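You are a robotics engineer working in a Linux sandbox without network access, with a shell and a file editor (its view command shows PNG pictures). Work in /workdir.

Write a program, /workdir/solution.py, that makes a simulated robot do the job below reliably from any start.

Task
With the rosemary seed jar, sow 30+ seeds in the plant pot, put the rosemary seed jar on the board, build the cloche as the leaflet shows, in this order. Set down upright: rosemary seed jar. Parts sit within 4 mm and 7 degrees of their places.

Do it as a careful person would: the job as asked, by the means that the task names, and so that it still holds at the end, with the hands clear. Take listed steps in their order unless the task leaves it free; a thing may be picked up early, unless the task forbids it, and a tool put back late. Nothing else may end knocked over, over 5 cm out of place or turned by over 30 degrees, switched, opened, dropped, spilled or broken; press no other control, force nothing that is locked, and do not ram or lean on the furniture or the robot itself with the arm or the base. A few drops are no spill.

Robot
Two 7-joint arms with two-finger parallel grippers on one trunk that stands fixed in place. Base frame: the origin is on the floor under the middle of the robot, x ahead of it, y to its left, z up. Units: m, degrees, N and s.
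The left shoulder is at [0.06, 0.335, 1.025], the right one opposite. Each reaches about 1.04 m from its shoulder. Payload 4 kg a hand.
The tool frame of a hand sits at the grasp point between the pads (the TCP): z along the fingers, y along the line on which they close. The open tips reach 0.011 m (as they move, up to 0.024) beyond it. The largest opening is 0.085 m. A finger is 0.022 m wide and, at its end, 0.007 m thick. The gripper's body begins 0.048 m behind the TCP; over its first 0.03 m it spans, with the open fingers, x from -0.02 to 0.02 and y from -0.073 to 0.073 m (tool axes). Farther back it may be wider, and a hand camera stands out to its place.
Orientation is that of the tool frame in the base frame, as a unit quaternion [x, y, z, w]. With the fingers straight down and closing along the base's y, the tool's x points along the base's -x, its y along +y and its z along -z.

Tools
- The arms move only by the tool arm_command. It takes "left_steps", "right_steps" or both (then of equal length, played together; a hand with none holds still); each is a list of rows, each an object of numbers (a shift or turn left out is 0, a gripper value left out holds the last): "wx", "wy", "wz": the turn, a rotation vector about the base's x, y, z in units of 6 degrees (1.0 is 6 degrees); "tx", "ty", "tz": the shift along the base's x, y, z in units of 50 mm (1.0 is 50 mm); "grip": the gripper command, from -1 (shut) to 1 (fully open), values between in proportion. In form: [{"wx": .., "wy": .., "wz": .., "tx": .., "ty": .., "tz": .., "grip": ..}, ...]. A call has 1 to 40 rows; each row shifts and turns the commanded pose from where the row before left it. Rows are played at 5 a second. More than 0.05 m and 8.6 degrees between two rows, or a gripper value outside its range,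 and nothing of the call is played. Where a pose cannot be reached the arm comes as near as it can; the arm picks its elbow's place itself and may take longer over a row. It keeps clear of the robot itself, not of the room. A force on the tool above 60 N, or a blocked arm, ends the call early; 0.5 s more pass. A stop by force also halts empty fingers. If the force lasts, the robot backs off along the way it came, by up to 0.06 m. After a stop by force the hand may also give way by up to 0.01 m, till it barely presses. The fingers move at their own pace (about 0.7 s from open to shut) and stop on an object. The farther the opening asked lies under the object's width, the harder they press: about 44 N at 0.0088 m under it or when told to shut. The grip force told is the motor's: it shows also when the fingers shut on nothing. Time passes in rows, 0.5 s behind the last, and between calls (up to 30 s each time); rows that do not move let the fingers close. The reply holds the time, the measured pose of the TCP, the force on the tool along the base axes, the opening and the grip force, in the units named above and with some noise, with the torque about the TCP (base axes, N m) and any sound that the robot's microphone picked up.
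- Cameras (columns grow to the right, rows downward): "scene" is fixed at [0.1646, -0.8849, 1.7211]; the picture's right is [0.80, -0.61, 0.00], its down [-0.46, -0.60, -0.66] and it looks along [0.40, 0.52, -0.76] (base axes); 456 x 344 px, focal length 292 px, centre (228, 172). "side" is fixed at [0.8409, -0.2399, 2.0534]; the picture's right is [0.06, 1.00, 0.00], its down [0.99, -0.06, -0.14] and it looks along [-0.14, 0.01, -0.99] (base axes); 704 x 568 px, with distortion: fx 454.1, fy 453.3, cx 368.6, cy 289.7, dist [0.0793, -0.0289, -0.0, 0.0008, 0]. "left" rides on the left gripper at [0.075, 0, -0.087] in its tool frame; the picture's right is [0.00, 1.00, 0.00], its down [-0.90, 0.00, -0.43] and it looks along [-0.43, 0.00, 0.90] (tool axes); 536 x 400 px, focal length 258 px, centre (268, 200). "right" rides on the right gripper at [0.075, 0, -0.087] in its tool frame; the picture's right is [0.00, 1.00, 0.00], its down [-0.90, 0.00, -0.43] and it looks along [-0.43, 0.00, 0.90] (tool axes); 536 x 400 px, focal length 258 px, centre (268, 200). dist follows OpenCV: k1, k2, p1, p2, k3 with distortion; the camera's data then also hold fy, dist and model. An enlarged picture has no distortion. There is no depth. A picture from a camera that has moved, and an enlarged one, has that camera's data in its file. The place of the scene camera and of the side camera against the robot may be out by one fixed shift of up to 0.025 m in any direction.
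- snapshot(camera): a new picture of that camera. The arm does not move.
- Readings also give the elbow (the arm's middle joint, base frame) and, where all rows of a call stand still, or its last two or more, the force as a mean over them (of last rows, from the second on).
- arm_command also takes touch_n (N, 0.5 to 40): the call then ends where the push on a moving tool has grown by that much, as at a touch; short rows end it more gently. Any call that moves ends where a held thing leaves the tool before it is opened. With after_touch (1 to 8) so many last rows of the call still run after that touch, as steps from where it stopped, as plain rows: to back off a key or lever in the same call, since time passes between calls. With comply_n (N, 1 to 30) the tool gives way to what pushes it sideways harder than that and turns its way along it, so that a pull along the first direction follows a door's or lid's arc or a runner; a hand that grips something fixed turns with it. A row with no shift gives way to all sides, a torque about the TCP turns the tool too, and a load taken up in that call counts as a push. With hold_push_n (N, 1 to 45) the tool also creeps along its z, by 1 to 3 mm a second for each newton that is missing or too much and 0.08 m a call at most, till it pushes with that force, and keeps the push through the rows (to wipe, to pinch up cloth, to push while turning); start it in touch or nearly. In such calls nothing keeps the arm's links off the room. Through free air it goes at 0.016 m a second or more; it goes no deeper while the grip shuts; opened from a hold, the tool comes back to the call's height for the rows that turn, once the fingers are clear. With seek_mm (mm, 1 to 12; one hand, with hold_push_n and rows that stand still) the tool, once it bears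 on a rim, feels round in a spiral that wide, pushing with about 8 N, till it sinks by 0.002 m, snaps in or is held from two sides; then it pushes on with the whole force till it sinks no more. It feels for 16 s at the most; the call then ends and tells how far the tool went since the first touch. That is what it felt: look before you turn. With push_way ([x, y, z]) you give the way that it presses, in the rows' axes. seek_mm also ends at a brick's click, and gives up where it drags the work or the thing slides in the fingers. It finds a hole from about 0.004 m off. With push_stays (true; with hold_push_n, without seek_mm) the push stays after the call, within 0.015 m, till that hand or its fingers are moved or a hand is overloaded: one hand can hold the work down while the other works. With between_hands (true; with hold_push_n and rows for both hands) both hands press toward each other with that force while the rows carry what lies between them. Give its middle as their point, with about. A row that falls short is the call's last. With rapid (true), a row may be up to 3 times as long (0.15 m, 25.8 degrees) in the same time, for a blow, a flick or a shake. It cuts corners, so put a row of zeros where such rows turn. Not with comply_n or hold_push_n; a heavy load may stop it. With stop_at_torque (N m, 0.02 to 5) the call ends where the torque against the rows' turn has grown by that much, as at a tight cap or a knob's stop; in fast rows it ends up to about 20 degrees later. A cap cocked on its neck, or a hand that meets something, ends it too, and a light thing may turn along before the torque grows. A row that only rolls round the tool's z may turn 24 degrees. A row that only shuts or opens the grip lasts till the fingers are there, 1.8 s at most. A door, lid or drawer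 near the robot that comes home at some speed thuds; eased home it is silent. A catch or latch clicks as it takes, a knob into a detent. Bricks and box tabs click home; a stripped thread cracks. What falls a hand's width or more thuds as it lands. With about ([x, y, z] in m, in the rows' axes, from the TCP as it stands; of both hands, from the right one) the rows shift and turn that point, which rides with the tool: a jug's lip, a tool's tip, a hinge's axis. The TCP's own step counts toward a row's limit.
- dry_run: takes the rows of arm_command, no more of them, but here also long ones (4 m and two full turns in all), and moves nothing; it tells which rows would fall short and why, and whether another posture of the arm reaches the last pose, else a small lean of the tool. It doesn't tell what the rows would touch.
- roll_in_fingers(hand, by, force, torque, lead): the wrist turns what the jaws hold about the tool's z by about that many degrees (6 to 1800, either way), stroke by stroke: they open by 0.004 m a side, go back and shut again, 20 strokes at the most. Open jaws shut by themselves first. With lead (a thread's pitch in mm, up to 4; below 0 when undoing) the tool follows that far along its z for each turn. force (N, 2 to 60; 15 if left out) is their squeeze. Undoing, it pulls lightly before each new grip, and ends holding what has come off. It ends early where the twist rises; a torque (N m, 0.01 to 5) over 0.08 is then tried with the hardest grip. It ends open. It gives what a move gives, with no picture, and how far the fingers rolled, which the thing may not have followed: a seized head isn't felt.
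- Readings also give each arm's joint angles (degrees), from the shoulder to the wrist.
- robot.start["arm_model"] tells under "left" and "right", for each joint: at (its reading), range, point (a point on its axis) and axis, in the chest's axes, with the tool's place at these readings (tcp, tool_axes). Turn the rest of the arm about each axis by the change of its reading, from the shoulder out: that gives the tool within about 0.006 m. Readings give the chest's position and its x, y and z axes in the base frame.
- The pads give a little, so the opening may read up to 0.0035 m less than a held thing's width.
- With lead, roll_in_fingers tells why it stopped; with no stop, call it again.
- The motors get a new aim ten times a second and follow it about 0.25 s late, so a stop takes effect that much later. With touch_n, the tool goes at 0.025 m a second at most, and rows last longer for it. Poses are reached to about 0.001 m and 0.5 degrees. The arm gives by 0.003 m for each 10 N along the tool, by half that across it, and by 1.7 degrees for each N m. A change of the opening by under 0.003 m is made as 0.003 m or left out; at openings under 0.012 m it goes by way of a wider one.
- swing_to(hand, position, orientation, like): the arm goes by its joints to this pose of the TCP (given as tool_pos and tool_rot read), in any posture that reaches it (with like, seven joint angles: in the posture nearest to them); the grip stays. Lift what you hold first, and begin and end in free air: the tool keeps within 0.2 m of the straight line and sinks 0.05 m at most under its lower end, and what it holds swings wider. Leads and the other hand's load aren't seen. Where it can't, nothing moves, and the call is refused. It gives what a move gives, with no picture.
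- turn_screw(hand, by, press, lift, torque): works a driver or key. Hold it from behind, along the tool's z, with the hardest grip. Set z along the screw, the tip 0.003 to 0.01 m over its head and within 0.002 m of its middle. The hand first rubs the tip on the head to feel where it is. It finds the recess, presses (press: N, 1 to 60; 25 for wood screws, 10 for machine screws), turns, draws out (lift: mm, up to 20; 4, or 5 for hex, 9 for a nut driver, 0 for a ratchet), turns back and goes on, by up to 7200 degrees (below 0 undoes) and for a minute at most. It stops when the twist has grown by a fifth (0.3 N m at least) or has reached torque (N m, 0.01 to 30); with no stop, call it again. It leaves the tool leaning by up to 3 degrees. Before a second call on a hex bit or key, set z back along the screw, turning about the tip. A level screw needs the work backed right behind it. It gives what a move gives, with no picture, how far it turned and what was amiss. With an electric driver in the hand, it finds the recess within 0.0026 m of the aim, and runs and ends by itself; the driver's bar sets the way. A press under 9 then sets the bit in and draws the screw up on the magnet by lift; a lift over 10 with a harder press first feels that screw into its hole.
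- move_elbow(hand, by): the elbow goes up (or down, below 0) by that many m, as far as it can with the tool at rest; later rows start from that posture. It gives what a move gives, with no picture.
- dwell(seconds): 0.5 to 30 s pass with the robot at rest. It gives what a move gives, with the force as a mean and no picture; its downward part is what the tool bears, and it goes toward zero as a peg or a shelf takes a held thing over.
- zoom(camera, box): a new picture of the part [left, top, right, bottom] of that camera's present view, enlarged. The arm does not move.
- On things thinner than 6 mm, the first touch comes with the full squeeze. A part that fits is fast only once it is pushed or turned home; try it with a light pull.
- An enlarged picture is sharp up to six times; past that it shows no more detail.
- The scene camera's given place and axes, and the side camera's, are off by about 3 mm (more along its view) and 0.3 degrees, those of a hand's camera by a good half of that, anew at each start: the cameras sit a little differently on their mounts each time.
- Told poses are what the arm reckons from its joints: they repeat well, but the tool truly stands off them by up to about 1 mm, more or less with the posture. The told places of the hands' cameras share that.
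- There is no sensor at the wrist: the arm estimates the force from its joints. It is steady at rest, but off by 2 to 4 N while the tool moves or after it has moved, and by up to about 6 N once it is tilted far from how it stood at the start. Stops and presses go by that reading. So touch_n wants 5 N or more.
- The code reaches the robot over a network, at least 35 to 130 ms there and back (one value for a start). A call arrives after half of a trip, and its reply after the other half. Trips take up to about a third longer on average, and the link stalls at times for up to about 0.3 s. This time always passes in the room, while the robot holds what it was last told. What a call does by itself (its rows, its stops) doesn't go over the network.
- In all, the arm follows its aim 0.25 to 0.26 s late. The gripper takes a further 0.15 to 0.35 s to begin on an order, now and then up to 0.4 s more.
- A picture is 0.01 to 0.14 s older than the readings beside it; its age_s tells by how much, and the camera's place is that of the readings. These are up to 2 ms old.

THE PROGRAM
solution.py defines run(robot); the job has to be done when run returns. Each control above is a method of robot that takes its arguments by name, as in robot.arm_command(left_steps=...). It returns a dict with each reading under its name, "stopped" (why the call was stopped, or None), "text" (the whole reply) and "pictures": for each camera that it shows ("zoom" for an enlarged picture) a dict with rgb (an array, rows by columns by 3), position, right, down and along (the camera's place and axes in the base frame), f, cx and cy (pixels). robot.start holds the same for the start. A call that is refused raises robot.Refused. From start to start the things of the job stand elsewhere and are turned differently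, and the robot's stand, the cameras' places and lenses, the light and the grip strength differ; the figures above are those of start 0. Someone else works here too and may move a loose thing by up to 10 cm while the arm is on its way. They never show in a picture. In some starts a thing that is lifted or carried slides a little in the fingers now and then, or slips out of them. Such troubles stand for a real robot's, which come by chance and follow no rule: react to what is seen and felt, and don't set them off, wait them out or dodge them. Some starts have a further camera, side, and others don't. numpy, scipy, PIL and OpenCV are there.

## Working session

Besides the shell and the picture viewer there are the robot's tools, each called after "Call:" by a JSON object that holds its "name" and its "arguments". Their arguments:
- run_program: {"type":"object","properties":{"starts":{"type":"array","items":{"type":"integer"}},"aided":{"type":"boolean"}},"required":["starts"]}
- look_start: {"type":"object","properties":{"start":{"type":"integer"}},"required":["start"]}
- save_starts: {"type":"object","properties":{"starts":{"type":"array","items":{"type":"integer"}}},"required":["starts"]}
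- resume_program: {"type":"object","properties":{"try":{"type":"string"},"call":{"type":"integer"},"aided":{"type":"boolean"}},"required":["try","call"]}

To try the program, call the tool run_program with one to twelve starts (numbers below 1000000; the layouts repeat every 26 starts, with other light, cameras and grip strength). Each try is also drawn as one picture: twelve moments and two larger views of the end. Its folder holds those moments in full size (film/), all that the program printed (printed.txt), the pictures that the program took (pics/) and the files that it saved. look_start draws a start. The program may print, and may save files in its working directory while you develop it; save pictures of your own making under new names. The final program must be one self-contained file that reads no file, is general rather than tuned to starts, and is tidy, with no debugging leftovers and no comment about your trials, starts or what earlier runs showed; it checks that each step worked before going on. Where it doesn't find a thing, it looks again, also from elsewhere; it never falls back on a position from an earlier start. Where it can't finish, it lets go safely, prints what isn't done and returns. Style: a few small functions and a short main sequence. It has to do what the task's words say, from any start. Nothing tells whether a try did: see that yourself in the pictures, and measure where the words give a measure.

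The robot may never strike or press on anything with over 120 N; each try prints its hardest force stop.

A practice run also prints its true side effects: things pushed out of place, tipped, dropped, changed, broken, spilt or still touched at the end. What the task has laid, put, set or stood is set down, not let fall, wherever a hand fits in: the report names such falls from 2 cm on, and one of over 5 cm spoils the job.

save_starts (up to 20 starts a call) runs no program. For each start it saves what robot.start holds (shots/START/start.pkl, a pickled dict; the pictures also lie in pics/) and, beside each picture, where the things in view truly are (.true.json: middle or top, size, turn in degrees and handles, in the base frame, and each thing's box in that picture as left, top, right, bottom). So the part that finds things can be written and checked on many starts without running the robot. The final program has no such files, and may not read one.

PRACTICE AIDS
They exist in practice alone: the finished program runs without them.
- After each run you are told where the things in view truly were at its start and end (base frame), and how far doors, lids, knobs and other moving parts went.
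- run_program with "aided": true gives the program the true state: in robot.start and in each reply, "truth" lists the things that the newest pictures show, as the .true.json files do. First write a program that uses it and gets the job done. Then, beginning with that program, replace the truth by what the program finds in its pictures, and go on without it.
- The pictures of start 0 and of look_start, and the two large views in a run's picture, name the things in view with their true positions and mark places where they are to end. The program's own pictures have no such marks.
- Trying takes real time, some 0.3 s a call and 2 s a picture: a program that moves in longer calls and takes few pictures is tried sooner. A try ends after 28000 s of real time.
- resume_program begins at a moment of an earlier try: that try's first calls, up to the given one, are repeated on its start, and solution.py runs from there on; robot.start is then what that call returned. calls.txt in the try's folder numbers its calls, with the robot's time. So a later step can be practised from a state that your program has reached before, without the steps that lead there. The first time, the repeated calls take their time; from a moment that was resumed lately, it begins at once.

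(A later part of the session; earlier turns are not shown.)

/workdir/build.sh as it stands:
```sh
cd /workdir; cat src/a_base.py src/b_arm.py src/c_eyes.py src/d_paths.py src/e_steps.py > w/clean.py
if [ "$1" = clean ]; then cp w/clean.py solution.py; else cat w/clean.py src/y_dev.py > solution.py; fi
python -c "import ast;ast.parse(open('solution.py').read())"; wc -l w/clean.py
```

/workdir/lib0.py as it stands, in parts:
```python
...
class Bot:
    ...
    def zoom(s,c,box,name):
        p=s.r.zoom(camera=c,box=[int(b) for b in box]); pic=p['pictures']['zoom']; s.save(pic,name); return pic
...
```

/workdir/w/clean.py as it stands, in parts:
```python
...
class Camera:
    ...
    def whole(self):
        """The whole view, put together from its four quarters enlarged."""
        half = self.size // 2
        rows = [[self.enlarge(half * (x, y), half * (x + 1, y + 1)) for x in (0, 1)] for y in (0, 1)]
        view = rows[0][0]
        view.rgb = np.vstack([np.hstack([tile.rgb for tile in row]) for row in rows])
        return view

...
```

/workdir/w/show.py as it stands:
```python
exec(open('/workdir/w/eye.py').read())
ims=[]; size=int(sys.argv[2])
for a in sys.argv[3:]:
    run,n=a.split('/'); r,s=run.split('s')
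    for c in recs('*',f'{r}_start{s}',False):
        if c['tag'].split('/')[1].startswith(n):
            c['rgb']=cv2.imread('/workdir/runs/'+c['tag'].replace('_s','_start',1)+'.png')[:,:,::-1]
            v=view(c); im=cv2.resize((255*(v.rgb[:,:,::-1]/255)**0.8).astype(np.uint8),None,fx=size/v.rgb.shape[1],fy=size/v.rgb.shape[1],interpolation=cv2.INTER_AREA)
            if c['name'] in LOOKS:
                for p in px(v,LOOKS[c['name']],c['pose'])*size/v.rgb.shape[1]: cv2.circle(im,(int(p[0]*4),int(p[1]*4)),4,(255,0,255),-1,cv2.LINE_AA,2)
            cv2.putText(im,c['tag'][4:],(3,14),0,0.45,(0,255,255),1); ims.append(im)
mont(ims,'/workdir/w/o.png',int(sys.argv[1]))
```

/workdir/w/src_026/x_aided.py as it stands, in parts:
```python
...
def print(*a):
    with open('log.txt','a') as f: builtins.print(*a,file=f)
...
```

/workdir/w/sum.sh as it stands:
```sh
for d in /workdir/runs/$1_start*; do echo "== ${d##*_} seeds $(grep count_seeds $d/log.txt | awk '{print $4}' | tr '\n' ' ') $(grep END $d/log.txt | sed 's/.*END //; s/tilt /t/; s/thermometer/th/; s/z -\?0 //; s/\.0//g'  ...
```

View /workdir/w/o.png

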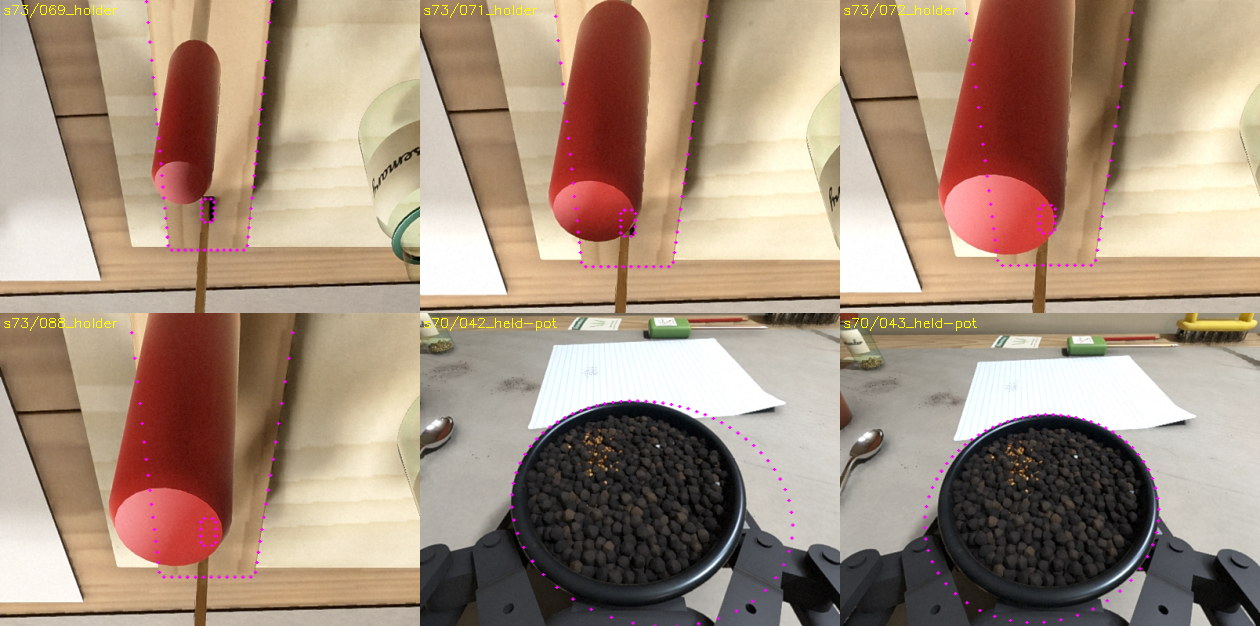

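```bash
cd /workdir && sh w/sum.sh 027 | cut -c1-200; for s in 69 71 72; do echo == $s; grep -n "MOVED\|stop:\|PRINT\|INJECT\|NOT" runs/027_start$s/log.txt | cut -c1-175 | head -42; done
```

```text
== start68 seeds 143  pot [-1 2] t0;stake [-1.1 -0.4] t0;th [2.1 -3.6] z -1 t5;dome [0 0] t0;plug [0 0] t0;
== start69 seeds 268  pot [1 0] t0;stake [-0 -0.5] t1;th [-1 -2.5] z -1 t4;dome [-1 0] t0;plug [-1 -1] t0;
== start70 seeds 244  pot [-348 556] z 328 t30;stake [-45 174.5] z -3 t2;th [48 296.5] z -4 t4;dome [0 -195] z -7 t0;plug [50 150] z -181 t0;
== start71 seeds 111  pot [0 2] t0;stake [-1 -0.5] t0;th [1 -3.5] z -1 t4;dome [0 -1] t0;plug [1 -1] t0;
== start72 seeds 161  pot [2 -1] t0;stake [0.1 0.6] t1;th [-0.1 -2.6] z -1 t4;dome [1 0] t0;plug [1 -1] t0;
== start73 seeds 104  pot [0 2] t0;stake [35.1 -177.6] z -3 t0;th [-57.1 -293.4] z -4 t5;dome [9 195] z -7 t0;plug [-57 -147] z -181 t0;
== 69
19:   85 c41   NOT 018_pot 0.84 0.58 d [-4.1 -0.6 0.1] err [-0.7 -2.0 0.1] 
20:   85 c41 INJECT pot
21:   91 c46 PRINT Setback: the pot is not where it was.
34:  169 c86   NOT 029_pot 0.84 0.58 d [-3.7 -0.2 0.6] err [-0.7 -1.7 0.6] 
35:  175 c91 PRINT Setback: the pot is not where it was.
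53:  294 c162 stop: stopped in row 7 (right hand): the force on the tool changed F [-0.1, 0.4, 3.0] w 0.0379 []
70:  366 c197   NOT 054_dish 0.40 0.39 d [-4.6 0.2 0.0] err [-2.3 -1.5 0.0] 
71:  366 c202   NOT 056_dish 0.35 0.00 d [2.9 -2.3 0.0] err [472.9 487.7 0.0] 
72:  366 c203   NOT 057_dish 0.26 0.37 d [-2.7 -1.6 0.0] err [-12.7 28.4 0.0] 
73:  366 c204   NOT 058_dish 0.16 0.00 d [-2.3 -2.5 0.0] err [447.7 651.5 0.0] 
74:  366 c205   NOT 059_dish 0.23 0.00 d [0.6 6.1 0.0] err [466.6 728.1 0.0] 
75:  366 c205 INJECT watch
76:  366 c205 PRINT Setback: the dish was moved.
77:  381 c209 stop: stopped in row 17 (right hand): the held thing left the tool F [-0.9, -0.3, 3.7] w 0.0772 []
88:  413 c234 stop: stopped in row 1 (right hand): the held thing left the tool; F [-1.6, 0.1, 1.1] w 0.0772 []
109:  481 c282 INJECT stake socket
110:  481 c282 PRINT Setback: the stake socket is not where it was.
114:  496 c290 stop: stopped in row 5 (left hand): the force on the tool changed  F [-0.9, 1.0, 1.8] w 0.0032 []
143:  613 c363 INJECT thermometer socket
144:  613 c363 PRINT Setback: the thermometer socket is not where it was.
147:  629 c373 stop: stopped in row 12 (right hand): the force on the tool change F [1.3, 0.3, 0.6] w 0.0137 []
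155:  655 c391   NOT 112_thermometer 0.47 0.00 d [3.7 5.3 0.0] err [-145.8 -189.8 -0.0] tilt 1.7/6 
162:  681 c407 MOVED holder [2.0 -2.0 0.0] yaw -1.0 tilt 0
180:  734 c444 INJECT dish under glass
181:  734 c444 PRINT Setback: the dish is not where it was.
182:  748 c448 stop: stopped in row 17 (right hand): the force on the tool change F [0.4, -1.4, 2.2] w 0.0376 []
197:  806 c483 stop: stopped in row 7 (right hand): the force on the tool changed F [2.5, -0.1, 1.4] w 0.0367 []
202:  823 c496 stop: stopped in row 7 (right hand): the force on the tool changed F [2.0, 1.1, 0.0] w 0.0367 []
207:  837 c507 stop: stopped in row 3 (right hand): the force on the tool changed F [-0.7, -1.2, 0.5] w 0.0367 []
210:  840 c509 PRINT Setback: the dome does not go down.
211:  851 c513 stop: stopped in row 17 (right hand): the force on the tool change F [0.7, -0.9, 0.5] w 0.0367 []
226:  907 c552 stop: stopped in row 7 (right hand): the force on the tool changed F [2.1, 1.5, 0.5] w 0.0367 []
231:  922 c563 stop: stopped in row 11 (right hand): the force on the tool change F [1.5, 1.8, 1.5] w 0.0367 []
244:  982 c588 INJECT held dome
245:  982 c588 PRINT Setback: the dome is not where it was.
246:  995 c592 stop: stopped in row 17 (left hand): the force on the tool changed F [0.5, 0.5, 2.1] w 0.0372 []
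264: 1089 c638 PRINT Done: the seeds are sown, the jar is on the board and the cloche is built.
265: 1091 c639 stop: None F [1.1, -0.4, 2.4] w 0.0848 ['left hand out of reach, approached as far as the arm can: row 3 (row 3: joint 4 at its end']
== 71
20:   89 c42 INJECT pot
21:   96 c47 PRINT Setback: the pot is not where it was.
39:  225 c116 stop: stopped in row 7 (right hand): the force on the tool changed F [0.9, -1.1, -0.4] w 0.038 []
56:  298 c150   NOT 043_dish 0.40 0.25 d [-4.5 -3.1 0.0] err [-3.6 -0.8 0.0] 
57:  298 c155   NOT 045_dish 0.33 0.00 d [-2.6 1.0 0.0] err [458.4 548.0 0.0] 
58:  298 c156   NOT 046_dish 0.19 0.37 d [1.6 -2.3 0.0] err [-13.4 28.7 0.0] 
59:  298 c157   NOT 047_dish 0.38 0.25 d [-0.6 -3.4 0.0] err [-3.6 -0.4 0.0] 
60:  298 c158   NOT 048_dish 0.16 0.00 d [5.6 -5.3 0.0] err [-109.4 -242.3 0.0] 
61:  298 c158 INJECT watch
62:  298 c158 PRINT Setback: the dish was moved.
76:  357 c196   NOT 059_dish 0.37 0.35 d [-4.6 -3.1 0.0] err [-3.7 -0.8 0.0] 
77:  357 c201   NOT 061_dish 0.33 0.00 d [5.1 -1.6 0.0] err [466.1 545.4 0.0] 
78:  357 c202   NOT 062_dish 0.26 0.38 d [-3.0 -4.5 0.0] err [-18.0 26.5 0.0] 
79:  357 c203   NOT 063_dish 0.40 0.35 d [-0.6 -3.4 0.0] err [-3.6 -0.4 0.0] 
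80:  357 c204   NOT 064_dish 0.21 0.00 d [6.9 -2.0 0.0] err [-76.1 -263.0 0.0] 
82:  370 c210 stop: stopped in row 13 (right hand): the force on the tool change F [0.9, -1.2, -1.4] w 0.0772 []
97:  424 c241 INJECT stake socket
98:  424 c241 PRINT Setback: the stake socket is not where it was.
102:  443 c252 stop: stopped in row 4 (left hand): the force on the tool changed  F [1.3, 1.3, 1.4] w 0.0032 []
131:  567 c321 INJECT thermometer socket
132:  567 c321 PRINT Setback: the thermometer socket is not where it was.
145:  643 c356 stop: stopped in row 5 (left hand): the held thing left the tool;  F [-0.1, 0.0, 0.2] w 0.0 []
146:  645 c357 PRINT Setback: the thermometer has slipped.
148:  670 c363 MOVED thermometer [0.0 -5.0 0.0] yaw 21.0 tilt 9
156:  707 c384 MOVED holder [-1.0 -5.0 0.0] yaw -1.0 tilt 0
174:  778 c423 INJECT dish under glass
175:  778 c423 PRINT Setback: the dish is not where it was.
186:  857 c455 stop: stopped in row 8 (right hand): the held thing left the tool; F [1.1, -2.2, -1.0] w 0.0276 []
187:  858 c456 PRINT Setback: the dome has slipped.
201:  945 c496 stop: stopped in row 11 (right hand): the force on the tool change F [0.4, 0.1, 0.1] w 0.038 []
214: 1005 c521 INJECT held dome
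215: 1005 c521 PRINT Setback: the dome is not where it was.
233: 1087 c569 PRINT Done: the seeds are sown, the jar is on the board and the cloche is built.
234: 1092 c570 stop: None F [1.5, -0.9, 0.3] w 0.0852 ['left hand out of reach, approached as far as the arm can: row 3 (row 3: joint 4, 6 at its ']
== 72
20:   83 c43 INJECT pot
21:   90 c48 PRINT Setback: the pot is not where it was.
22:  105 c52 stop: stopped in row 17 (left hand): the force on the tool changed F [-0.3, 4.1, -1.6] w 0.0392 []
40:  241 c121 stop: stopped in row 7 (left hand): the force on the tool changed  F [1.0, 2.5, -1.4] w 0.0392 []
58:  292 c154 INJECT watch
59:  292 c154 PRINT Setback: the dish was moved.
75:  362 c199 stop: stopped in row 13 (left hand): the held thing left the tool; F [-1.4, 2.2, -0.2] w 0.0773 []
90:  403 c226 INJECT stake socket
91:  403 c226 PRINT Setback: the stake socket is not where it was.
95:  422 c237 stop: stopped in row 4 (left hand): the force on the tool changed  F [-0.6, 0.9, -0.2] w 0.0033 []
124:  529 c302 INJECT thermometer socket
125:  529 c302 PRINT Setback: the thermometer socket is not where it was.
129:  550 c313 stop: stopped in row 5 (left hand): the force on the tool changed  F [0.7, 0.4, 0.8] w 0.0137 []
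139:  612 c340 MOVED holder [-2.0 -7.0 0.0] yaw -4.0 tilt 0
148:  638 c357 stop: None F [0.1, 1.5, 0.5] w 0.0355 ['left hand out of reach, approached as far as the arm can: row 5 (row 5: joint 4 at its end']
158:  684 c378 INJECT dish under glass
159:  684 c378 PRINT Setback: the dish is not where it was.
174:  763 c421 stop: stopped in row 10 (right hand): the force on the tool change F [-0.3, -0.6, -0.3] w 0.0381 []
187:  814 c446 INJECT held dome
188:  814 c446 PRINT Setback: the dome is not where it was.
206:  887 c494 PRINT Done: the seeds are sown, the jar is on the board and the cloche is built.
```

```bash
cd /workdir && sed -n '12,62p' runs/027_start69/log.txt | cut -c1-120 | grep -v "see .*_jar\|see .*dish"; ls runs/027_start69 | head -5; ls runs/027_start69/film; grep -i -c "spil" runs/027_start69/calls.txt; head -3 runs/027_start69/calls.txt
```

```text
   64 c31   see 016_held-jar 0.60 0.74 d [0.1 -0.2 0.0] err [1.4 0.2 -0.8] tilt 0.5/0 w 39.6
   78 c35   see 017_held-jar 0.63 0.94 d [-0.4 -0.4 0.0] err [0.6 -1.4 -0.4] tilt 0.3/1 w 39.6
   85 c41   NOT 018_pot 0.84 0.58 d [-4.1 -0.6 0.1] err [-0.7 -2.0 0.1] 
   85 c41 INJECT pot
   91 c46 PRINT Setback: the pot is not where it was.
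  106 c50 lower (False, 'foot 0.7997 aim 0.7963', [-1.3, -1.1, 6.2])
  116 c54 begin ('right', 'y0 l36', ['r502', 'l0', 'r0'])
  116 c59   see 020_pot 0.68 1.00 d [1.9 -1.5 0.0] err [2.9 -1.5 0.0] 
  134 c61 begin ('right', 'y0 l70', ['l27', 'r0'])
  148 c76   see 027_held-jar 0.59 0.72 d [0.9 -1.3 -0.3] err [1.6 -0.6 -1.0] tilt 1.0/0 w 39.1
  162 c80   see 028_held-jar 0.63 0.94 d [0.4 -0.0 0.3] err [0.6 -1.7 -0.4] tilt 0.2/1 w 39.1
  169 c86   NOT 029_pot 0.84 0.58 d [-3.7 -0.2 0.6] err [-0.7 -1.7 0.6] 
  175 c91 PRINT Setback: the pot is not where it was.
  190 c95 lower (False, 'foot 0.7996 aim 0.7964', [-1.1, -0.3, 6.2])
  200 c99 begin ('right', 'y0 l36', ['r502', 'l0', 'r0'])
  200 c104   see 031_pot 0.66 1.00 d [-1.7 -1.3 0.0] err [3.3 -1.3 0.0] 
  217 c106 begin ('right', 'y0 l70', ['l27', 'r0'])
  231 c121   see 038_held-jar 0.61 0.74 d [0.8 -0.8 -0.4] err [1.8 -0.4 -0.8] tilt 1.0/0 w 38.9
  245 c125   see 039_held-jar 0.61 0.99 d [2.7 -0.1 -3.8] err [2.0 -1.1 -0.1] tilt 5.0/3 w 37.9
  252 c131   see 040_pot 0.85 0.62 d [-4.1 -0.4 0.4] err [-0.8 -1.8 0.4] 
  273 c148   see 041_held-jar 0.63 0.99 d [-1.7 -2.0 0.1] err [0.5 -2.3 0.7] tilt 5.1/3 w 37.9
  280 c152   see 042_held-jar 0.62 0.94 d [-3.0 0.5 0.8] err [1.6 -0.5 0.8] tilt 1.7/2 w 37.9
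  280 c152 bring_over ('y1 l66', ['r551', 'r0'])
  289 c157   see 043_held-jar 0.62 0.88 d [1.0 0.8 -0.1] err [0.6 -0.7 0.2] tilt 1.1/1 w 37.9
  294 c162 stop: stopped in row 7 (right hand): the force on the tool changed F [-0.1, 0.4, 3.0] w 0.0379 []
  294 c162 lower (True, 'foot 0.8078 aim 0.8030', [-0.1, 0.4, 3.0])
  294 c163   see 044_held-jar 0.62 0.86 d [-0.4 -0.3 -0.2] err [0.7 0.2 -0.3] tilt 0.4/1 w 37.9
  299 c166 sits ('jar', True)
  322 c169 begin ('left', 'y0 l36', ['l2', 'r2', 'r1'])
  322 c170   see 046_pot 0.89 1.00 d [-1.2 1.7 0.0] err [-2.0 -0.1 0.4] 
  322 c171 count_seeds 268
  342 c173 begin ('right', 'y-36 l70', ['l14', 'r12', 'l1'])
  343 c175   see 047_pot 0.76 1.00 d [2.7 -2.8 0.0] err [0.7 -2.9 0.4] 
001_whole.pkl
001_whole.png
002_dish.pkl
002_dish.png
003_sockets.pkl
00_0s.png
01_55s.png
02_83s.png
03_141s.png
04_186s.png
05_272s.png
06_342s.png
07_475s.png
08_595s.png
09_826s.png
10_969s.png
11_1091s.png
0
1 8.2 s swing_to
2 17.7 s swing_to
3 17.7 s zoom
```

```bash
cd /workdir && python - <<'E'
import cv2,glob,numpy as np
fs=sorted(glob.glob('runs/027_start69/*whole.png')); print(fs)
ims=[cv2.imread(f) for f in fs[:4]]; print(ims[0].shape)
ims=[cv2.resize(i,None,fx=800/i.shape[1],fy=800/i.shape[1],interpolation=cv2.INTER_AREA) for i in ims]
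cv2.imwrite('w/o.png',np.vstack([np.hstack(ims[:2]),np.hstack(ims[2:4])]))
E
```

```text
['runs/027_start69/001_whole.png', 'runs/027_start69/019_whole.png', 'runs/027_start69/030_whole.png', 'runs/027_start69/055_whole.png', 'runs/027_start69/060_whole.png', 'runs/027_start69/085_whole.png', 'runs/027_start69/110_whole.png', 'runs/027_start69/130_whole.png', 'runs/027_start69/145_whole.png', 'runs/027_start69/165_whole.png']
(800, 1072, 3)
```

View /workdir/w/o.png

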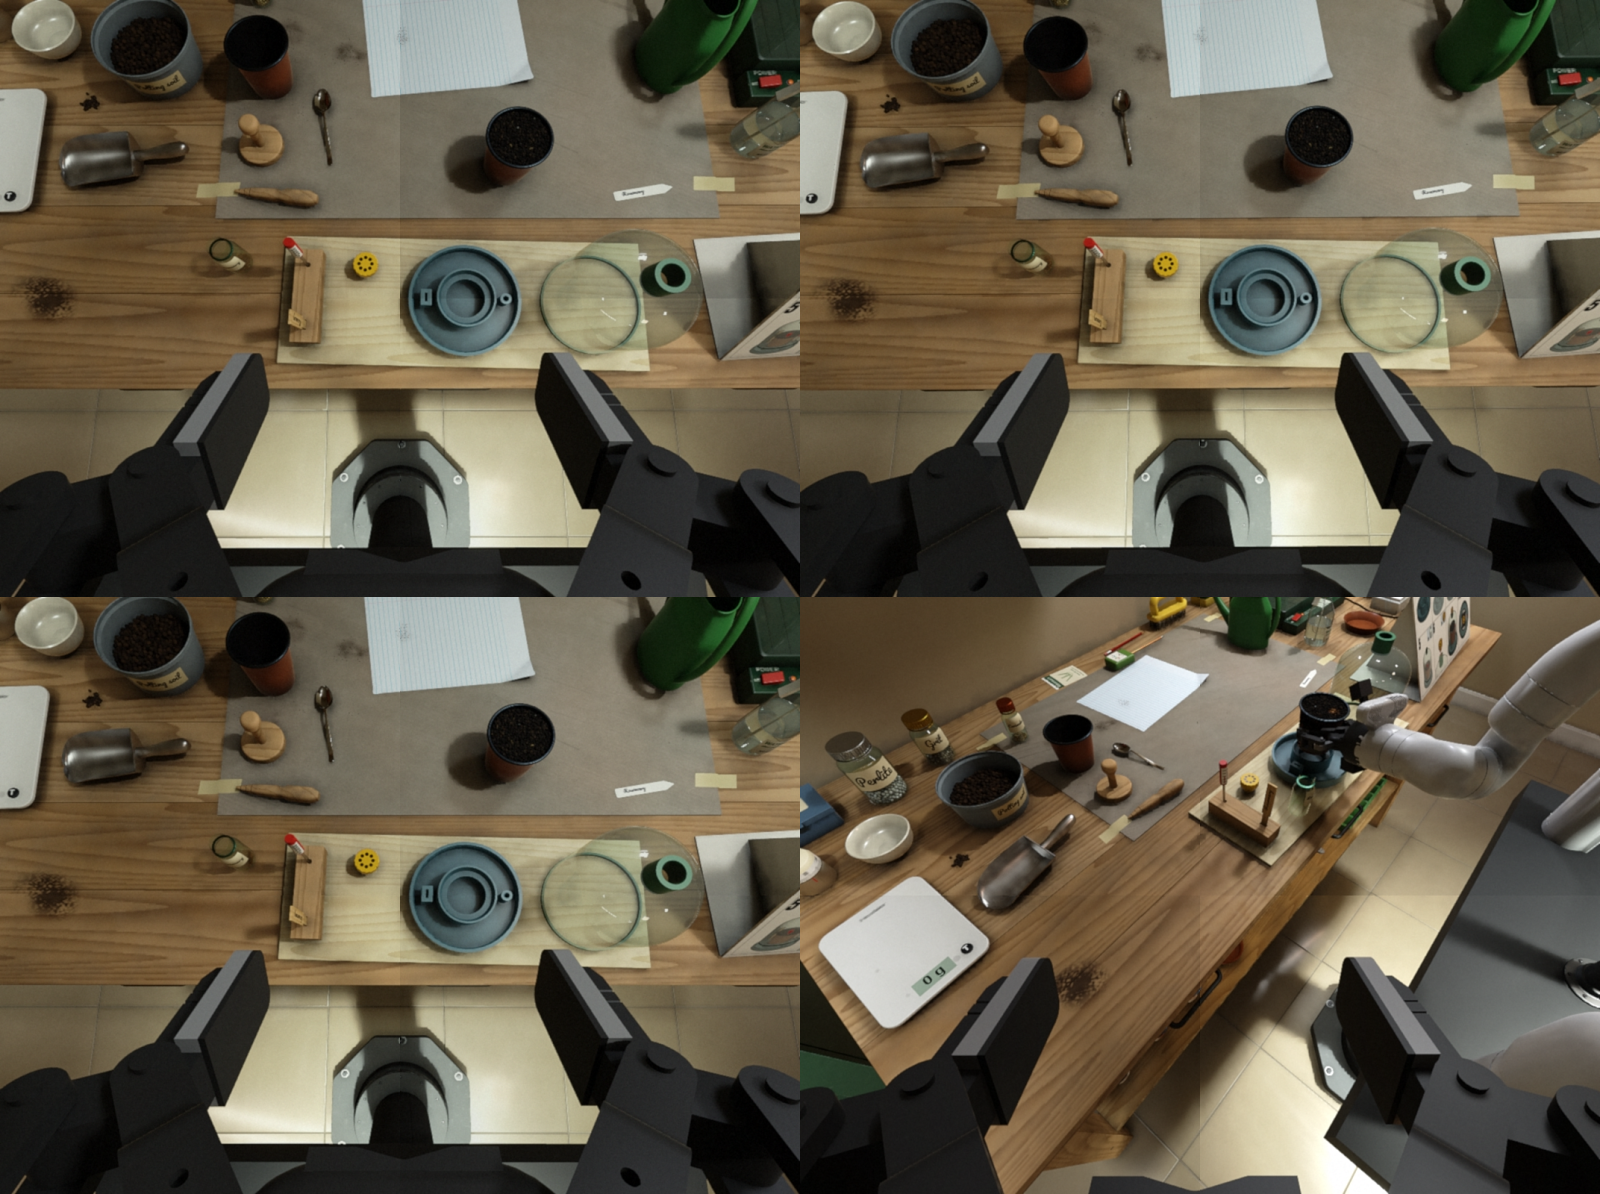

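```bash
cd /workdir && python - <<'E'
import cv2,glob,numpy as np
fs=sorted(glob.glob('runs/027_start69/*whole.png'))
ims=[cv2.imread(f)[40:540,330:1000] for f in fs[4:6]]
ims=[(255*(i/255)**0.75).astype(np.uint8) for i in ims]
cv2.imwrite('w/o.png',np.hstack(ims))
E
sed -n '62,100p' runs/027_start69/log.txt | cut -c1-130 | grep -v "dish"
```

```text
  343 c175   see 047_pot 0.76 1.00 d [2.7 -2.8 0.0] err [0.7 -2.9 0.4] 
  346 c177   see 048_pot 0.81 1.00 d [-0.7 2.2 0.3] err [0.0 -0.7 0.6] 
  348 c179   see 049_pot 0.82 1.00 d [-0.0 -0.1 -0.3] err [0.0 -0.8 0.3] 
  350 c181   see 050_pot 0.80 1.00 d [-0.0 -0.0 -0.1] err [0.0 -0.8 0.2] 
  352 c183   see 051_pot 0.71 0.99 d [0.0 -0.1 -0.0] err [0.0 -0.9 0.2] 
  356 c188   see 052_held-pot 0.79 1.00 d [0.8 -1.1 -0.0] err [-0.0 -0.9 0.4] tilt 0.6/0 w 77.2
  362 c192   see 053_held-pot 0.73 1.00 d [0.1 -0.0 -0.0] err [0.9 -0.4 0.7] tilt 0.2/1 w 76.8
  362 c192 bring_over ('y-24 l70', ['r6'])
  366 c205 INJECT watch
  381 c209 stop: stopped in row 17 (right hand): the held thing left the tool F [-0.9, -0.3, 3.7] w 0.0772 []
  381 c209 lower (True, 'foot 0.8024 aim 0.8002', [-0.9, -0.3, 3.7])
  390 c213 begin ('right', 'y0 l36', ['l0', 'r0'])
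  390 c219   see 062_pot 0.70 1.00 d [-1.7 -2.1 0.0] err [3.3 -1.1 0.2] 
  399 c220 begin ('right', 'y-36 l70', ['l12', 'r10'])
  399 c222   see 063_pot 0.72 1.00 d [-2.2 -1.4 0.0] err [1.1 -2.5 0.2] 
  403 c224   see 064_pot 0.82 0.98 d [-0.6 2.3 0.5] err [0.6 -0.3 0.7] squash 0.003 
  405 c226   see 065_pot 0.80 0.98 d [-0.2 -0.2 -0.1] err [0.3 -0.5 0.6] squash 0.002 
  407 c228   see 066_pot 0.81 1.00 d [0.3 -0.1 -0.1] err [0.7 -0.6 0.5] squash 0.003 
  408 c230   see 067_pot 0.69 1.00 d [0.1 0.2 -0.3] err [0.8 -0.4 0.2] squash 0.004 
  413 c234 stop: stopped in row 1 (right hand): the held thing left the tool; F [-1.6, 0.1, 1.1] w 0.0772 []
  414 c236   see 068_held-pot 0.80 1.00 d [1.9 -2.0 -0.8] err [0.8 -1.3 0.2] tilt 0.5/0 w 77.2
  416 c238   see 069_held-pot 0.82 1.00 d [0.3 0.4 -0.6] err [0.9 -1.0 -0.0] tilt 0.3/0 w 77.2
  422 c242   see 070_held-pot 0.68 1.00 d [5.2 -2.0 -5.3] err [0.8 -0.6 4.1] tilt 4.1/3 w 77.5
  422 c242 bring_over ('y-24 l70', ['r5'])
  426 c248   see 072_held-pot 0.66 1.00 d [-1.0 1.3 -0.7] err [1.4 -1.3 2.7] tilt 1.8/3 w 77.5
  432 c251 lower (False, 'foot 0.8309 aim 0.8300', [-3.2, -0.1, 3.8])
  432 c252   see 073_held-pot 0.67 1.00 d [-1.2 -0.2 4.3] err [1.3 -0.5 0.2] tilt 0.7/0 w 77.5
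  436 c255   see 074_pot 0.80 1.00 d [-1.1 0.6 0.7] err [0.1 -0.1 0.7] squash 0.022 
  436 c255 sits ('pot', True)
  455 c258 begin ('left', 'y-1 l20', ['l0', 'r5', 'r1'])
  459 c261   see 075_holder 0.67 d [-2.3 1.1 -0.8] err [-0.0 -0.9 -0.8] dyaw -0.4 
```

View /workdir/w/o.png

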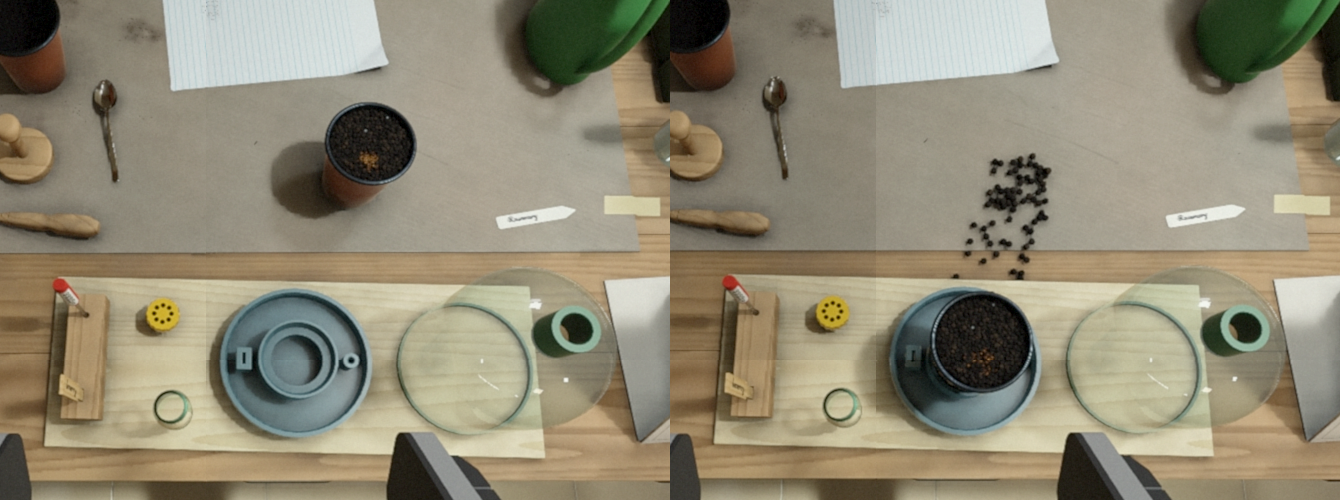

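```bash
cd /workdir && python w/show.py 3 460 027s69/052 027s69/053 027s69/067 027s69/068 027s69/069 027s69/070; for s in 71 72 68; do echo == $s; awk '/count_seeds/{f=1} /sits \(.pot/{f=0} f' runs/027_start$s/log.txt | grep "held-pot\|stop\|begin\|lower" | cut -c1-150; done
```

```text
== 71
  272 c127 begin ('right', 'y-24 l70', ['l5', 'r4', 'l1'])
  288 c142   see 041_held-pot 0.76 1.00 d [0.5 -0.6 0.3] err [0.4 -0.9 1.4] tilt 0.3/0 w 77.2
  295 c146   see 042_held-pot 0.79 1.00 d [-0.3 0.3 -0.1] err [0.6 -1.7 2.3] tilt 0.4/0 w 77.2
  314 c162 lower (False, 'foot 0.8041 aim 0.8013', [1.8, -1.9, 1.0])
  323 c166 begin ('right', 'y0 l36', ['l0', 'r0'])
  330 c173 begin ('right', 'y-24 l70', ['l5', 'r3'])
  346 c188   see 057_held-pot 0.73 1.00 d [-0.3 -1.1 0.4] err [0.1 -1.7 1.4] tilt 0.4/0 w 77.6
  353 c192   see 058_held-pot 0.73 1.00 d [5.5 -1.1 -0.9] err [0.5 -1.7 9.1] tilt 5.4/7 w 77.6
  357 c205   see 065_held-pot 0.69 1.00 d [0.6 -1.0 -0.2] err [1.5 -1.7 3.7] tilt 0.9/2 w 77.6
  370 c210 stop: stopped in row 13 (right hand): the force on the tool change F [0.9, -1.2, -1.4] w 0.0772 []
  370 c210 lower (True, 'foot 0.8316 aim 0.8300', [0.9, -1.2, -1.4])
  370 c211   see 066_held-pot 0.69 1.00 d [-1.7 0.4 5.5] err [0.2 -1.1 2.1] tilt 2.0/0 w 77.2
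== 72
  267 c130 begin ('left', 'y-36 l70', ['l7', 'r9'])
  282 c145   see 041_held-pot 0.82 1.00 d [1.2 -0.4 -0.0] err [0.9 -0.2 1.4] tilt 0.4/0 w 77.3
  288 c149   see 042_held-pot 0.80 1.00 d [-0.1 0.1 -0.1] err [0.5 0.2 1.1] tilt 0.2/0 w 77.3
  304 c158 lower (False, 'foot 0.8035 aim 0.8014', [2.4, 2.3, -0.7])
  317 c162 begin ('left', 'y0 l36', ['l0', 'r0'])
  328 c169 begin ('left', 'y-36 l70', ['l7', 'r8'])
  343 c184   see 052_held-pot 0.81 1.00 d [2.5 -2.8 -0.3] err [0.7 -0.1 1.4] tilt 0.4/0 w 77.3
  349 c188   see 053_held-pot 0.66 1.00 d [9.9 0.5 -1.8] err [0.7 -0.3 14.7] tilt 7.8/11 w 77.3
  354 c194   see 055_held-pot 0.75 1.00 d [1.0 0.1 -0.1] err [1.2 -0.2 5.0] tilt 3.9/3 w 77.3
  362 c199 stop: stopped in row 13 (left hand): the held thing left the tool; F [-1.4, 2.2, -0.2] w 0.0773 []
  362 c199 lower (True, 'foot 0.8304 aim 0.8300', [-1.4, 2.2, -0.2])
  362 c200   see 056_held-pot 0.74 1.00 d [-1.6 -0.2 6.9] err [-0.5 0.1 2.3] tilt 1.3/0 w 77.3
== 68
  267 c131 begin ('right', 'y-36 l70', ['l5', 'r4', 'l1'])
  281 c146   see 041_held-pot 0.82 0.96 d [1.9 -1.7 -0.6] err [0.5 -1.2 -0.9] tilt 0.8/0 w 75.6
  288 c150   see 042_held-pot 0.82 1.00 d [-0.3 0.6 -0.0] err [0.9 -0.7 0.9] tilt 0.5/1 w 75.1
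  306 c167 stop: stopped in row 17 (right hand): the force on the tool change F [0.2, 0.9, 2.2] w 0.0756 []
  306 c167 lower (True, 'foot 0.8017 aim 0.7999', [0.2, 0.9, 2.2])
  315 c171 begin ('right', 'y0 l36', ['l0', 'r0'])
  322 c178 begin ('right', 'y-36 l70', ['l5', 'r3'])
  337 c193   see 057_held-pot 0.81 0.96 d [0.9 -0.2 0.7] err [-0.6 -0.8 0.4] tilt 0.3/0 w 77.3
  344 c197   see 058_held-pot 0.81 1.00 d [-0.5 0.4 -0.1] err [-0.3 0.0 1.1] tilt 0.5/0 w 76.8
  347 c211   see 065_held-pot 0.80 1.00 d [0.1 -0.0 -0.0] err [-0.3 -0.3 1.4] tilt 0.4/1 w 76.8
  358 c216 stop: stopped in row 13 (right hand): the held thing left the tool F [-0.6, 2.3, -0.1] w 0.0768 []
  358 c216 lower (True, 'foot 0.8323 aim 0.8300', [-0.6, 2.3, -0.1])
  358 c217   see 066_held-pot 0.82 1.00 d [-0.9 0.3 4.0] err [-1.0 -0.2 1.4] tilt 0.9/0 w 76.8
```

View /workdir/w/o.png

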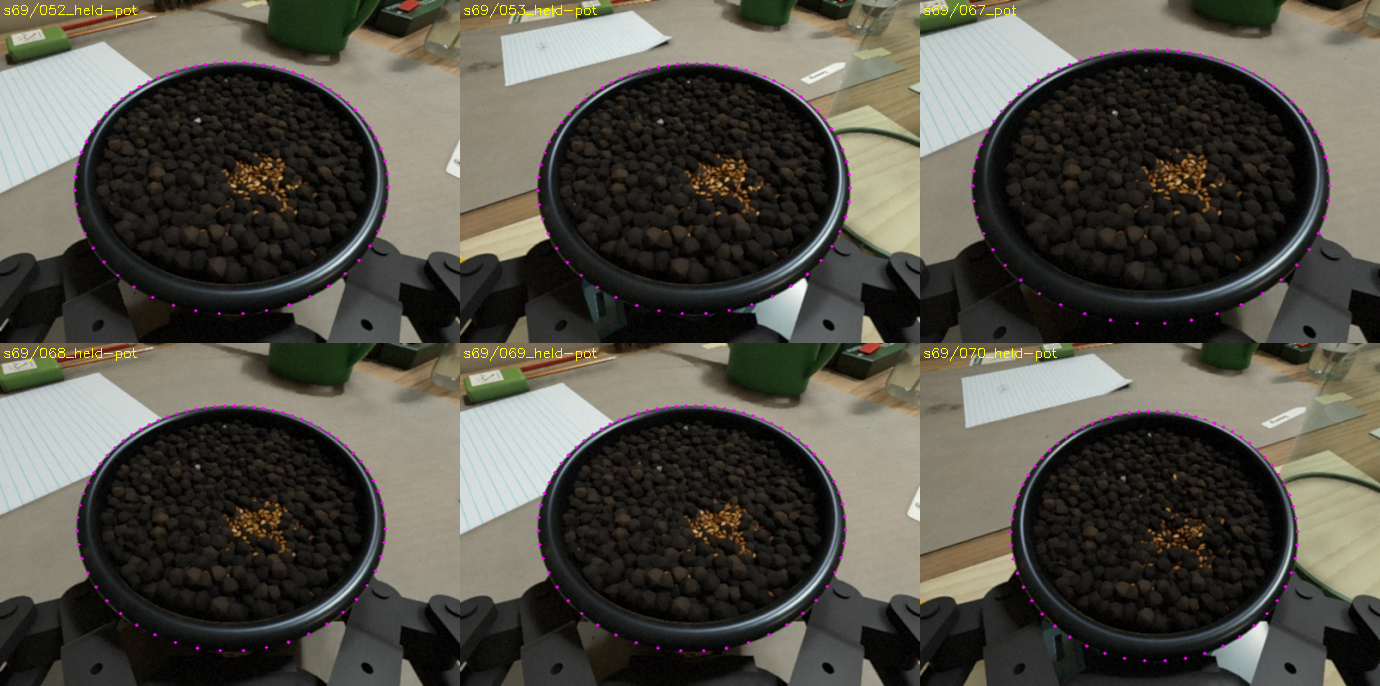

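```bash
cd /workdir && python - <<'E'
import cv2,glob,numpy as np
ims=[]
for r,k in [('024_start56',0),('024_start58',0),('020_start35',0),('024_start59',0),('027_start71',2),('027_start72',2)]:
    fs=sorted(glob.glob(f'runs/{r}/*held-pot.png'))[k:k+2]
    col=[]
    for f in fs:
        i=cv2.imread(f); h,w=i.shape[:2]; i=i[int(.1*h):int(.95*h),int(.15*w):int(.85*w)]; i=cv2.resize(i,(260,236),interpolation=cv2.INTER_AREA); i=(255*(i/255)**0.7).astype(np.uint8)
        cv2.putText(i,f[5:20].replace('start',''),(3,12),0,0.4,(0,255,255)); col.append(i)
    ims.append(np.vstack(col))
cv2.imwrite('w/o.png',np.hstack(ims))
E
sed -n '183,190p' runs/027_start72/calls.txt; sed -n '143,150p' runs/027_start72/calls.txt; ls runs/027_start72 | grep -v "^[0-9]"
```

```text
183 342.9 s arm_command
184 343.0 s zoom
185 344.9 s arm_command
186 348.5 s arm_command
187 349.3 s arm_command
188 349.4 s zoom
189 351.5 s arm_command
190 352.3 s arm_command
143 280.3 s dwell
144 281.5 s arm_command
145 281.6 s zoom
146 283.4 s arm_command
147 287.0 s arm_command
148 287.8 s arm_command
149 287.8 s zoom
150 289.2 s arm_command
calls.txt
film
film.png
log.txt
pics
printed.txt
solution.py
```

View /workdir/w/o.png

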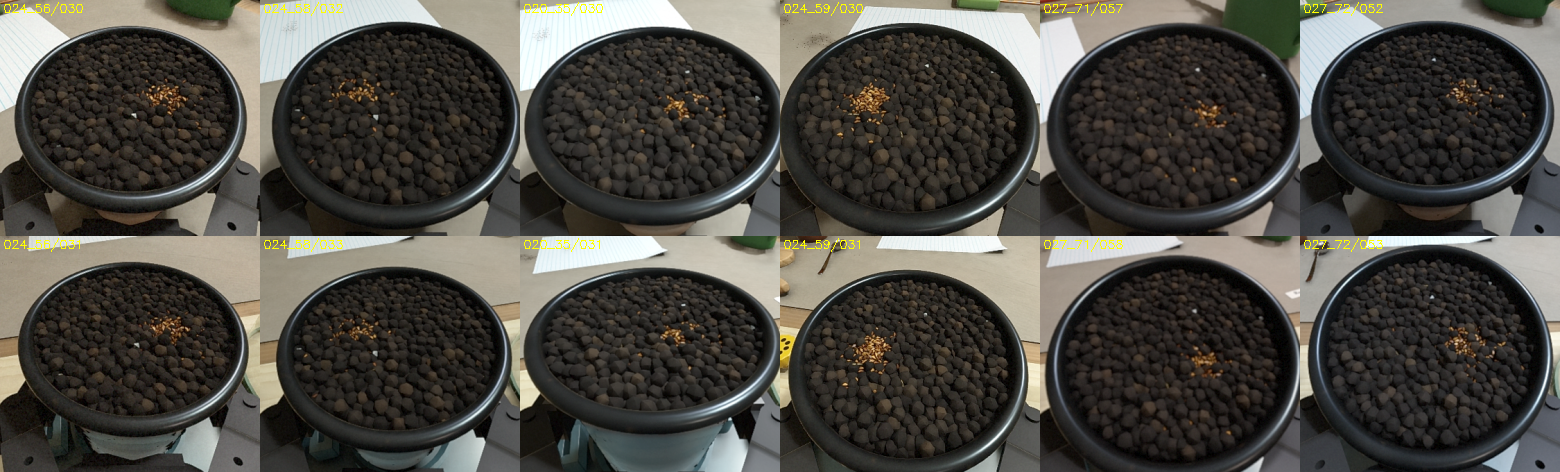

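```bash
cd /workdir && cat > w/x4.py <<'E'

def run(robot):
    h='left'; o='right'
    def tell(tag,r):
        z=robot.zoom(camera=o,box=[170,40,370,190]); t=[t for t in z.get('truth') or [] if t['name']=='plant pot']
        cv2.imwrite(tag+'.png',z['pictures']['zoom']['rgb'][:,:,::-1])
        builtins.print(tag,r['t'],r['stopped'],r[h+'_tool_pos'],r[h+'_width'],r[h+'_finger_force'],r[h+'_wrist_force'],r[h+'_moment'],t and (t[0]['centre'],t[0]['tilt']))
    tell('a',robot.start)
    tell('b',robot.arm_command(**{h+'_steps':[{'tz':0.26}]*3}))
    for k in range(4):
        tell('c%d'%k,robot.arm_command(**{h+'_steps':[{'tx':-0.33,'ty':0.07}]*3}))
    tell('d',robot.dwell(seconds=3))
E
sh build.sh; cat w/x4.py >> solution.py; grep -n "held-pot\|stop\|begin" runs/027_start73/log.txt | sed -n '4,16p' | cut -c1-150
```

```text
1126 w/clean.py
25:  130 c57 begin ('left', 'y0 l36', ['l2212', 'l0', 'r0'])
28:  153 c64 begin ('left', 'y-60 l70', ['l8', 'r79'])
41:  236 c119 stop: stopped in row 6 (left hand): the force on the tool changed  F [-3.1, 0.0, 1.6] w 0.0392 []
46:  250 c125 begin ('left', 'y0 l36', ['l2', 'r2'])
49:  270 c129 begin ('right', 'y-12 l70', ['l3', 'r3', 'l1'])
55:  285 c144   see 042_held-pot 0.81 1.00 d [0.6 -0.2 0.4] err [-1.4 0.9 0.3] tilt 0.5/0 w 77.0
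56:  292 c148   see 043_held-pot 0.79 1.00 d [0.2 0.1 -0.0] err [-0.9 -0.2 0.8] tilt 0.1/0 w 77.0
66:  320 c168 begin ('right', 'y0 l36', ['l0', 'r0'])
69:  328 c175 begin ('right', 'y-12 l70', ['l3', 'r3'])
75:  344 c190   see 058_held-pot 0.81 1.00 d [0.1 -0.8 -0.1] err [-0.2 0.8 -0.1] tilt 0.1/0 w 76.3
76:  351 c194   see 059_held-pot 0.80 1.00 d [-0.1 0.1 0.1] err [-0.3 -0.5 0.2] tilt 0.1/0 w 76.3
83:  355 c208   see 066_held-pot 0.81 1.00 d [0.2 0.1 -0.0] err [-0.8 0.5 -0.3] tilt 0.0/0 w 76.3
84:  368 c213 stop: stopped in row 13 (right hand): the force on the tool change F [-1.6, -0.3, -0.7] w 0.0763 []
```

Call:
{"name": "resume_program", "arguments": {"try": "027_start72", "call": 184, "aided": true}}

```text
start 72: the program ran to its end; ended at 355 s after 13 calls; force stops 0; side effects: pot is still touched; picture: runs/028_start72/film.png
truly, at the start (base frame, m): rosemary seed jar middle [0.666, 0.416, 0.843], turned -79.0 degrees; plant pot middle [0.909, 0.007, 0.846], turned 99.0 degrees; board top [0.665, 0.063, 0.808], turned -86.0 degrees; cloche dish middle [0.665, 0.063, 0.826], turned -86.0 degrees; plant stake middle [0.605, 0.292, 0.869], turned -86.0 degrees; stem thermometer middle [0.697, 0.303, 0.869], turned -86.0 degrees; clear dome middle [0.678, -0.131, 0.901], turned -86.0 degrees; vent plug middle [0.705, 0.216, 0.82], turned -86.0 degrees; stake holder middle [0.65, 0.298, 0.823], turned -86.0 degrees
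truly, at the end (base frame, m): rosemary seed jar middle [0.599, 0.178, 0.851], turned -90.0 degrees; plant pot middle [0.718, 0.046, 0.9], turned 99.0 degrees; board top [0.665, 0.063, 0.808], turned -86.0 degrees; cloche dish middle [0.665, 0.063, 0.826], turned -86.0 degrees; plant stake middle [0.605, 0.292, 0.869], turned -86.0 degrees; stem thermometer middle [0.697, 0.303, 0.869], turned -86.0 degrees; clear dome middle [0.678, -0.131, 0.901], turned -86.0 degrees; vent plug middle [0.705, 0.216, 0.82], turned -86.0 degrees; cloche board middle [0.665, 0.063, 0.804], turned -86.0 degrees; label drawer middle [0.721, 0.05, 0.689], slid to 0.0 (shut 0.0, open 0.3); stake holder middle [0.65, 0.298, 0.823], turned -86.0 degrees; wooden dibber middle [0.835, 0.351, 0.813], turned 82.0 degrees; plant label middle [0.845, -0.249, 0.804], turned -80.0 degrees; teaspoon middle [0.96, 0.275, 0.81], turned 7.0 degrees; soil tamper middle [0.925, 0.38, 0.839], turned -90.0 degrees; lined paper middle [1.142, 0.07, 0.804]
truly, parts that move: seed drawer slides from 0 (shut) to 300 (open) mm: 0 at the start, 0 to 0 on the way, 0 at the end; label drawer slides from 0 (shut) to 300 (open) mm: 0 at the start, 0 to 0 on the way, 0 at the end; mister nozzle turns from 0 (shut) to 90 (open) degrees: 90 at the start, 90 to 90 on the way, 90 at the end; mister trigger turns from 0 (shut) to 20 (open) degrees: -0 at the start, -0 to -0 on the way, -0 at the end
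a 343.0 None [0.909, 0.0088, 0.8599] 0.0773 1.5 [1.3, 2.3, -3.8] [-0.56, -0.26, -0.78] ([0.914, 0.004, 0.863], 0)
b 345.1 None [0.9084, 0.0089, 0.9003] 0.0773 1.3 [3.0, 1.6, -3.7] [-0.38, -0.25, -0.85] ([0.914, 0.005, 0.903], 0)
c0 347.1 None [0.859, 0.0194, 0.8983] 0.0773 1.5 [0.5, 2.4, -2.8] [-0.35, -0.27, -0.51] ([0.866, 0.014, 0.899], 10)
c1 348.6 None [0.809, 0.0299, 0.899] 0.0773 1.1 [2.2, 3.5, -3.6] [-0.43, -0.22, -0.86] ([0.816, 0.025, 0.9], 10)
c2 349.9 None [0.7598, 0.0403, 0.8991] 0.0773 1.3 [0.8, 3.1, -2.8] [-0.43, -0.25, -0.76] ([0.767, 0.035, 0.9], 10)
c3 351.2 None [0.7101, 0.0508, 0.8996] 0.0773 1.1 [2.4, 3.3, -4.2] [-0.45, -0.25, -0.85] ([0.717, 0.046, 0.9], 10)
d 354.9 None [0.7103, 0.051, 0.899] 0.0773 1.5 [2.7, 3.2, -4.3] [-0.46, -0.26, -0.83] ([0.718, 0.046, 0.9], 10)
```

```bash
cd /workdir && cat > w/x4.py <<'E'

def run(robot):
    h='left'; o='right'
    def cmd(rows): return robot.arm_command(**{h+'_steps':rows})
    def grip(w): cmd([{'grip':w/0.0425-1}]); return robot.dwell(seconds=0.8)
    def tell(tag,r):
        z=robot.zoom(camera=h,box=[100,0,436,250]); t=[t for t in z.get('truth') or [] if t['name']=='plant pot']
        builtins.print(tag,r['stopped'],'h %.1f'%(1000*r[h+'_tool_pos'][2]-803),r[h+'_width'],r[h+'_finger_force'],t and (t[0]['centre'],t[0]['tilt']),[l for l in r['text'].split('\n') if 'heard' in l])
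    tell('a',robot.start)
    for k in range(5):
        for w in (0.082,0.079)+(0.076,)*(k<3):
            tell('%d %.3f'%(k,w),grip(w))
        grip(0.085)
        tell('up',cmd([{'tz':0.05}]*2))
E
sh build.sh; cat w/x4.py >> solution.py; sed -n '139,143p' runs/027_start72/calls.txt
```

```text
1126 w/clean.py
139 276.4 s arm_command
140 276.5 s zoom
141 277.7 s arm_command
142 278.9 s arm_command
143 280.3 s dwell
```

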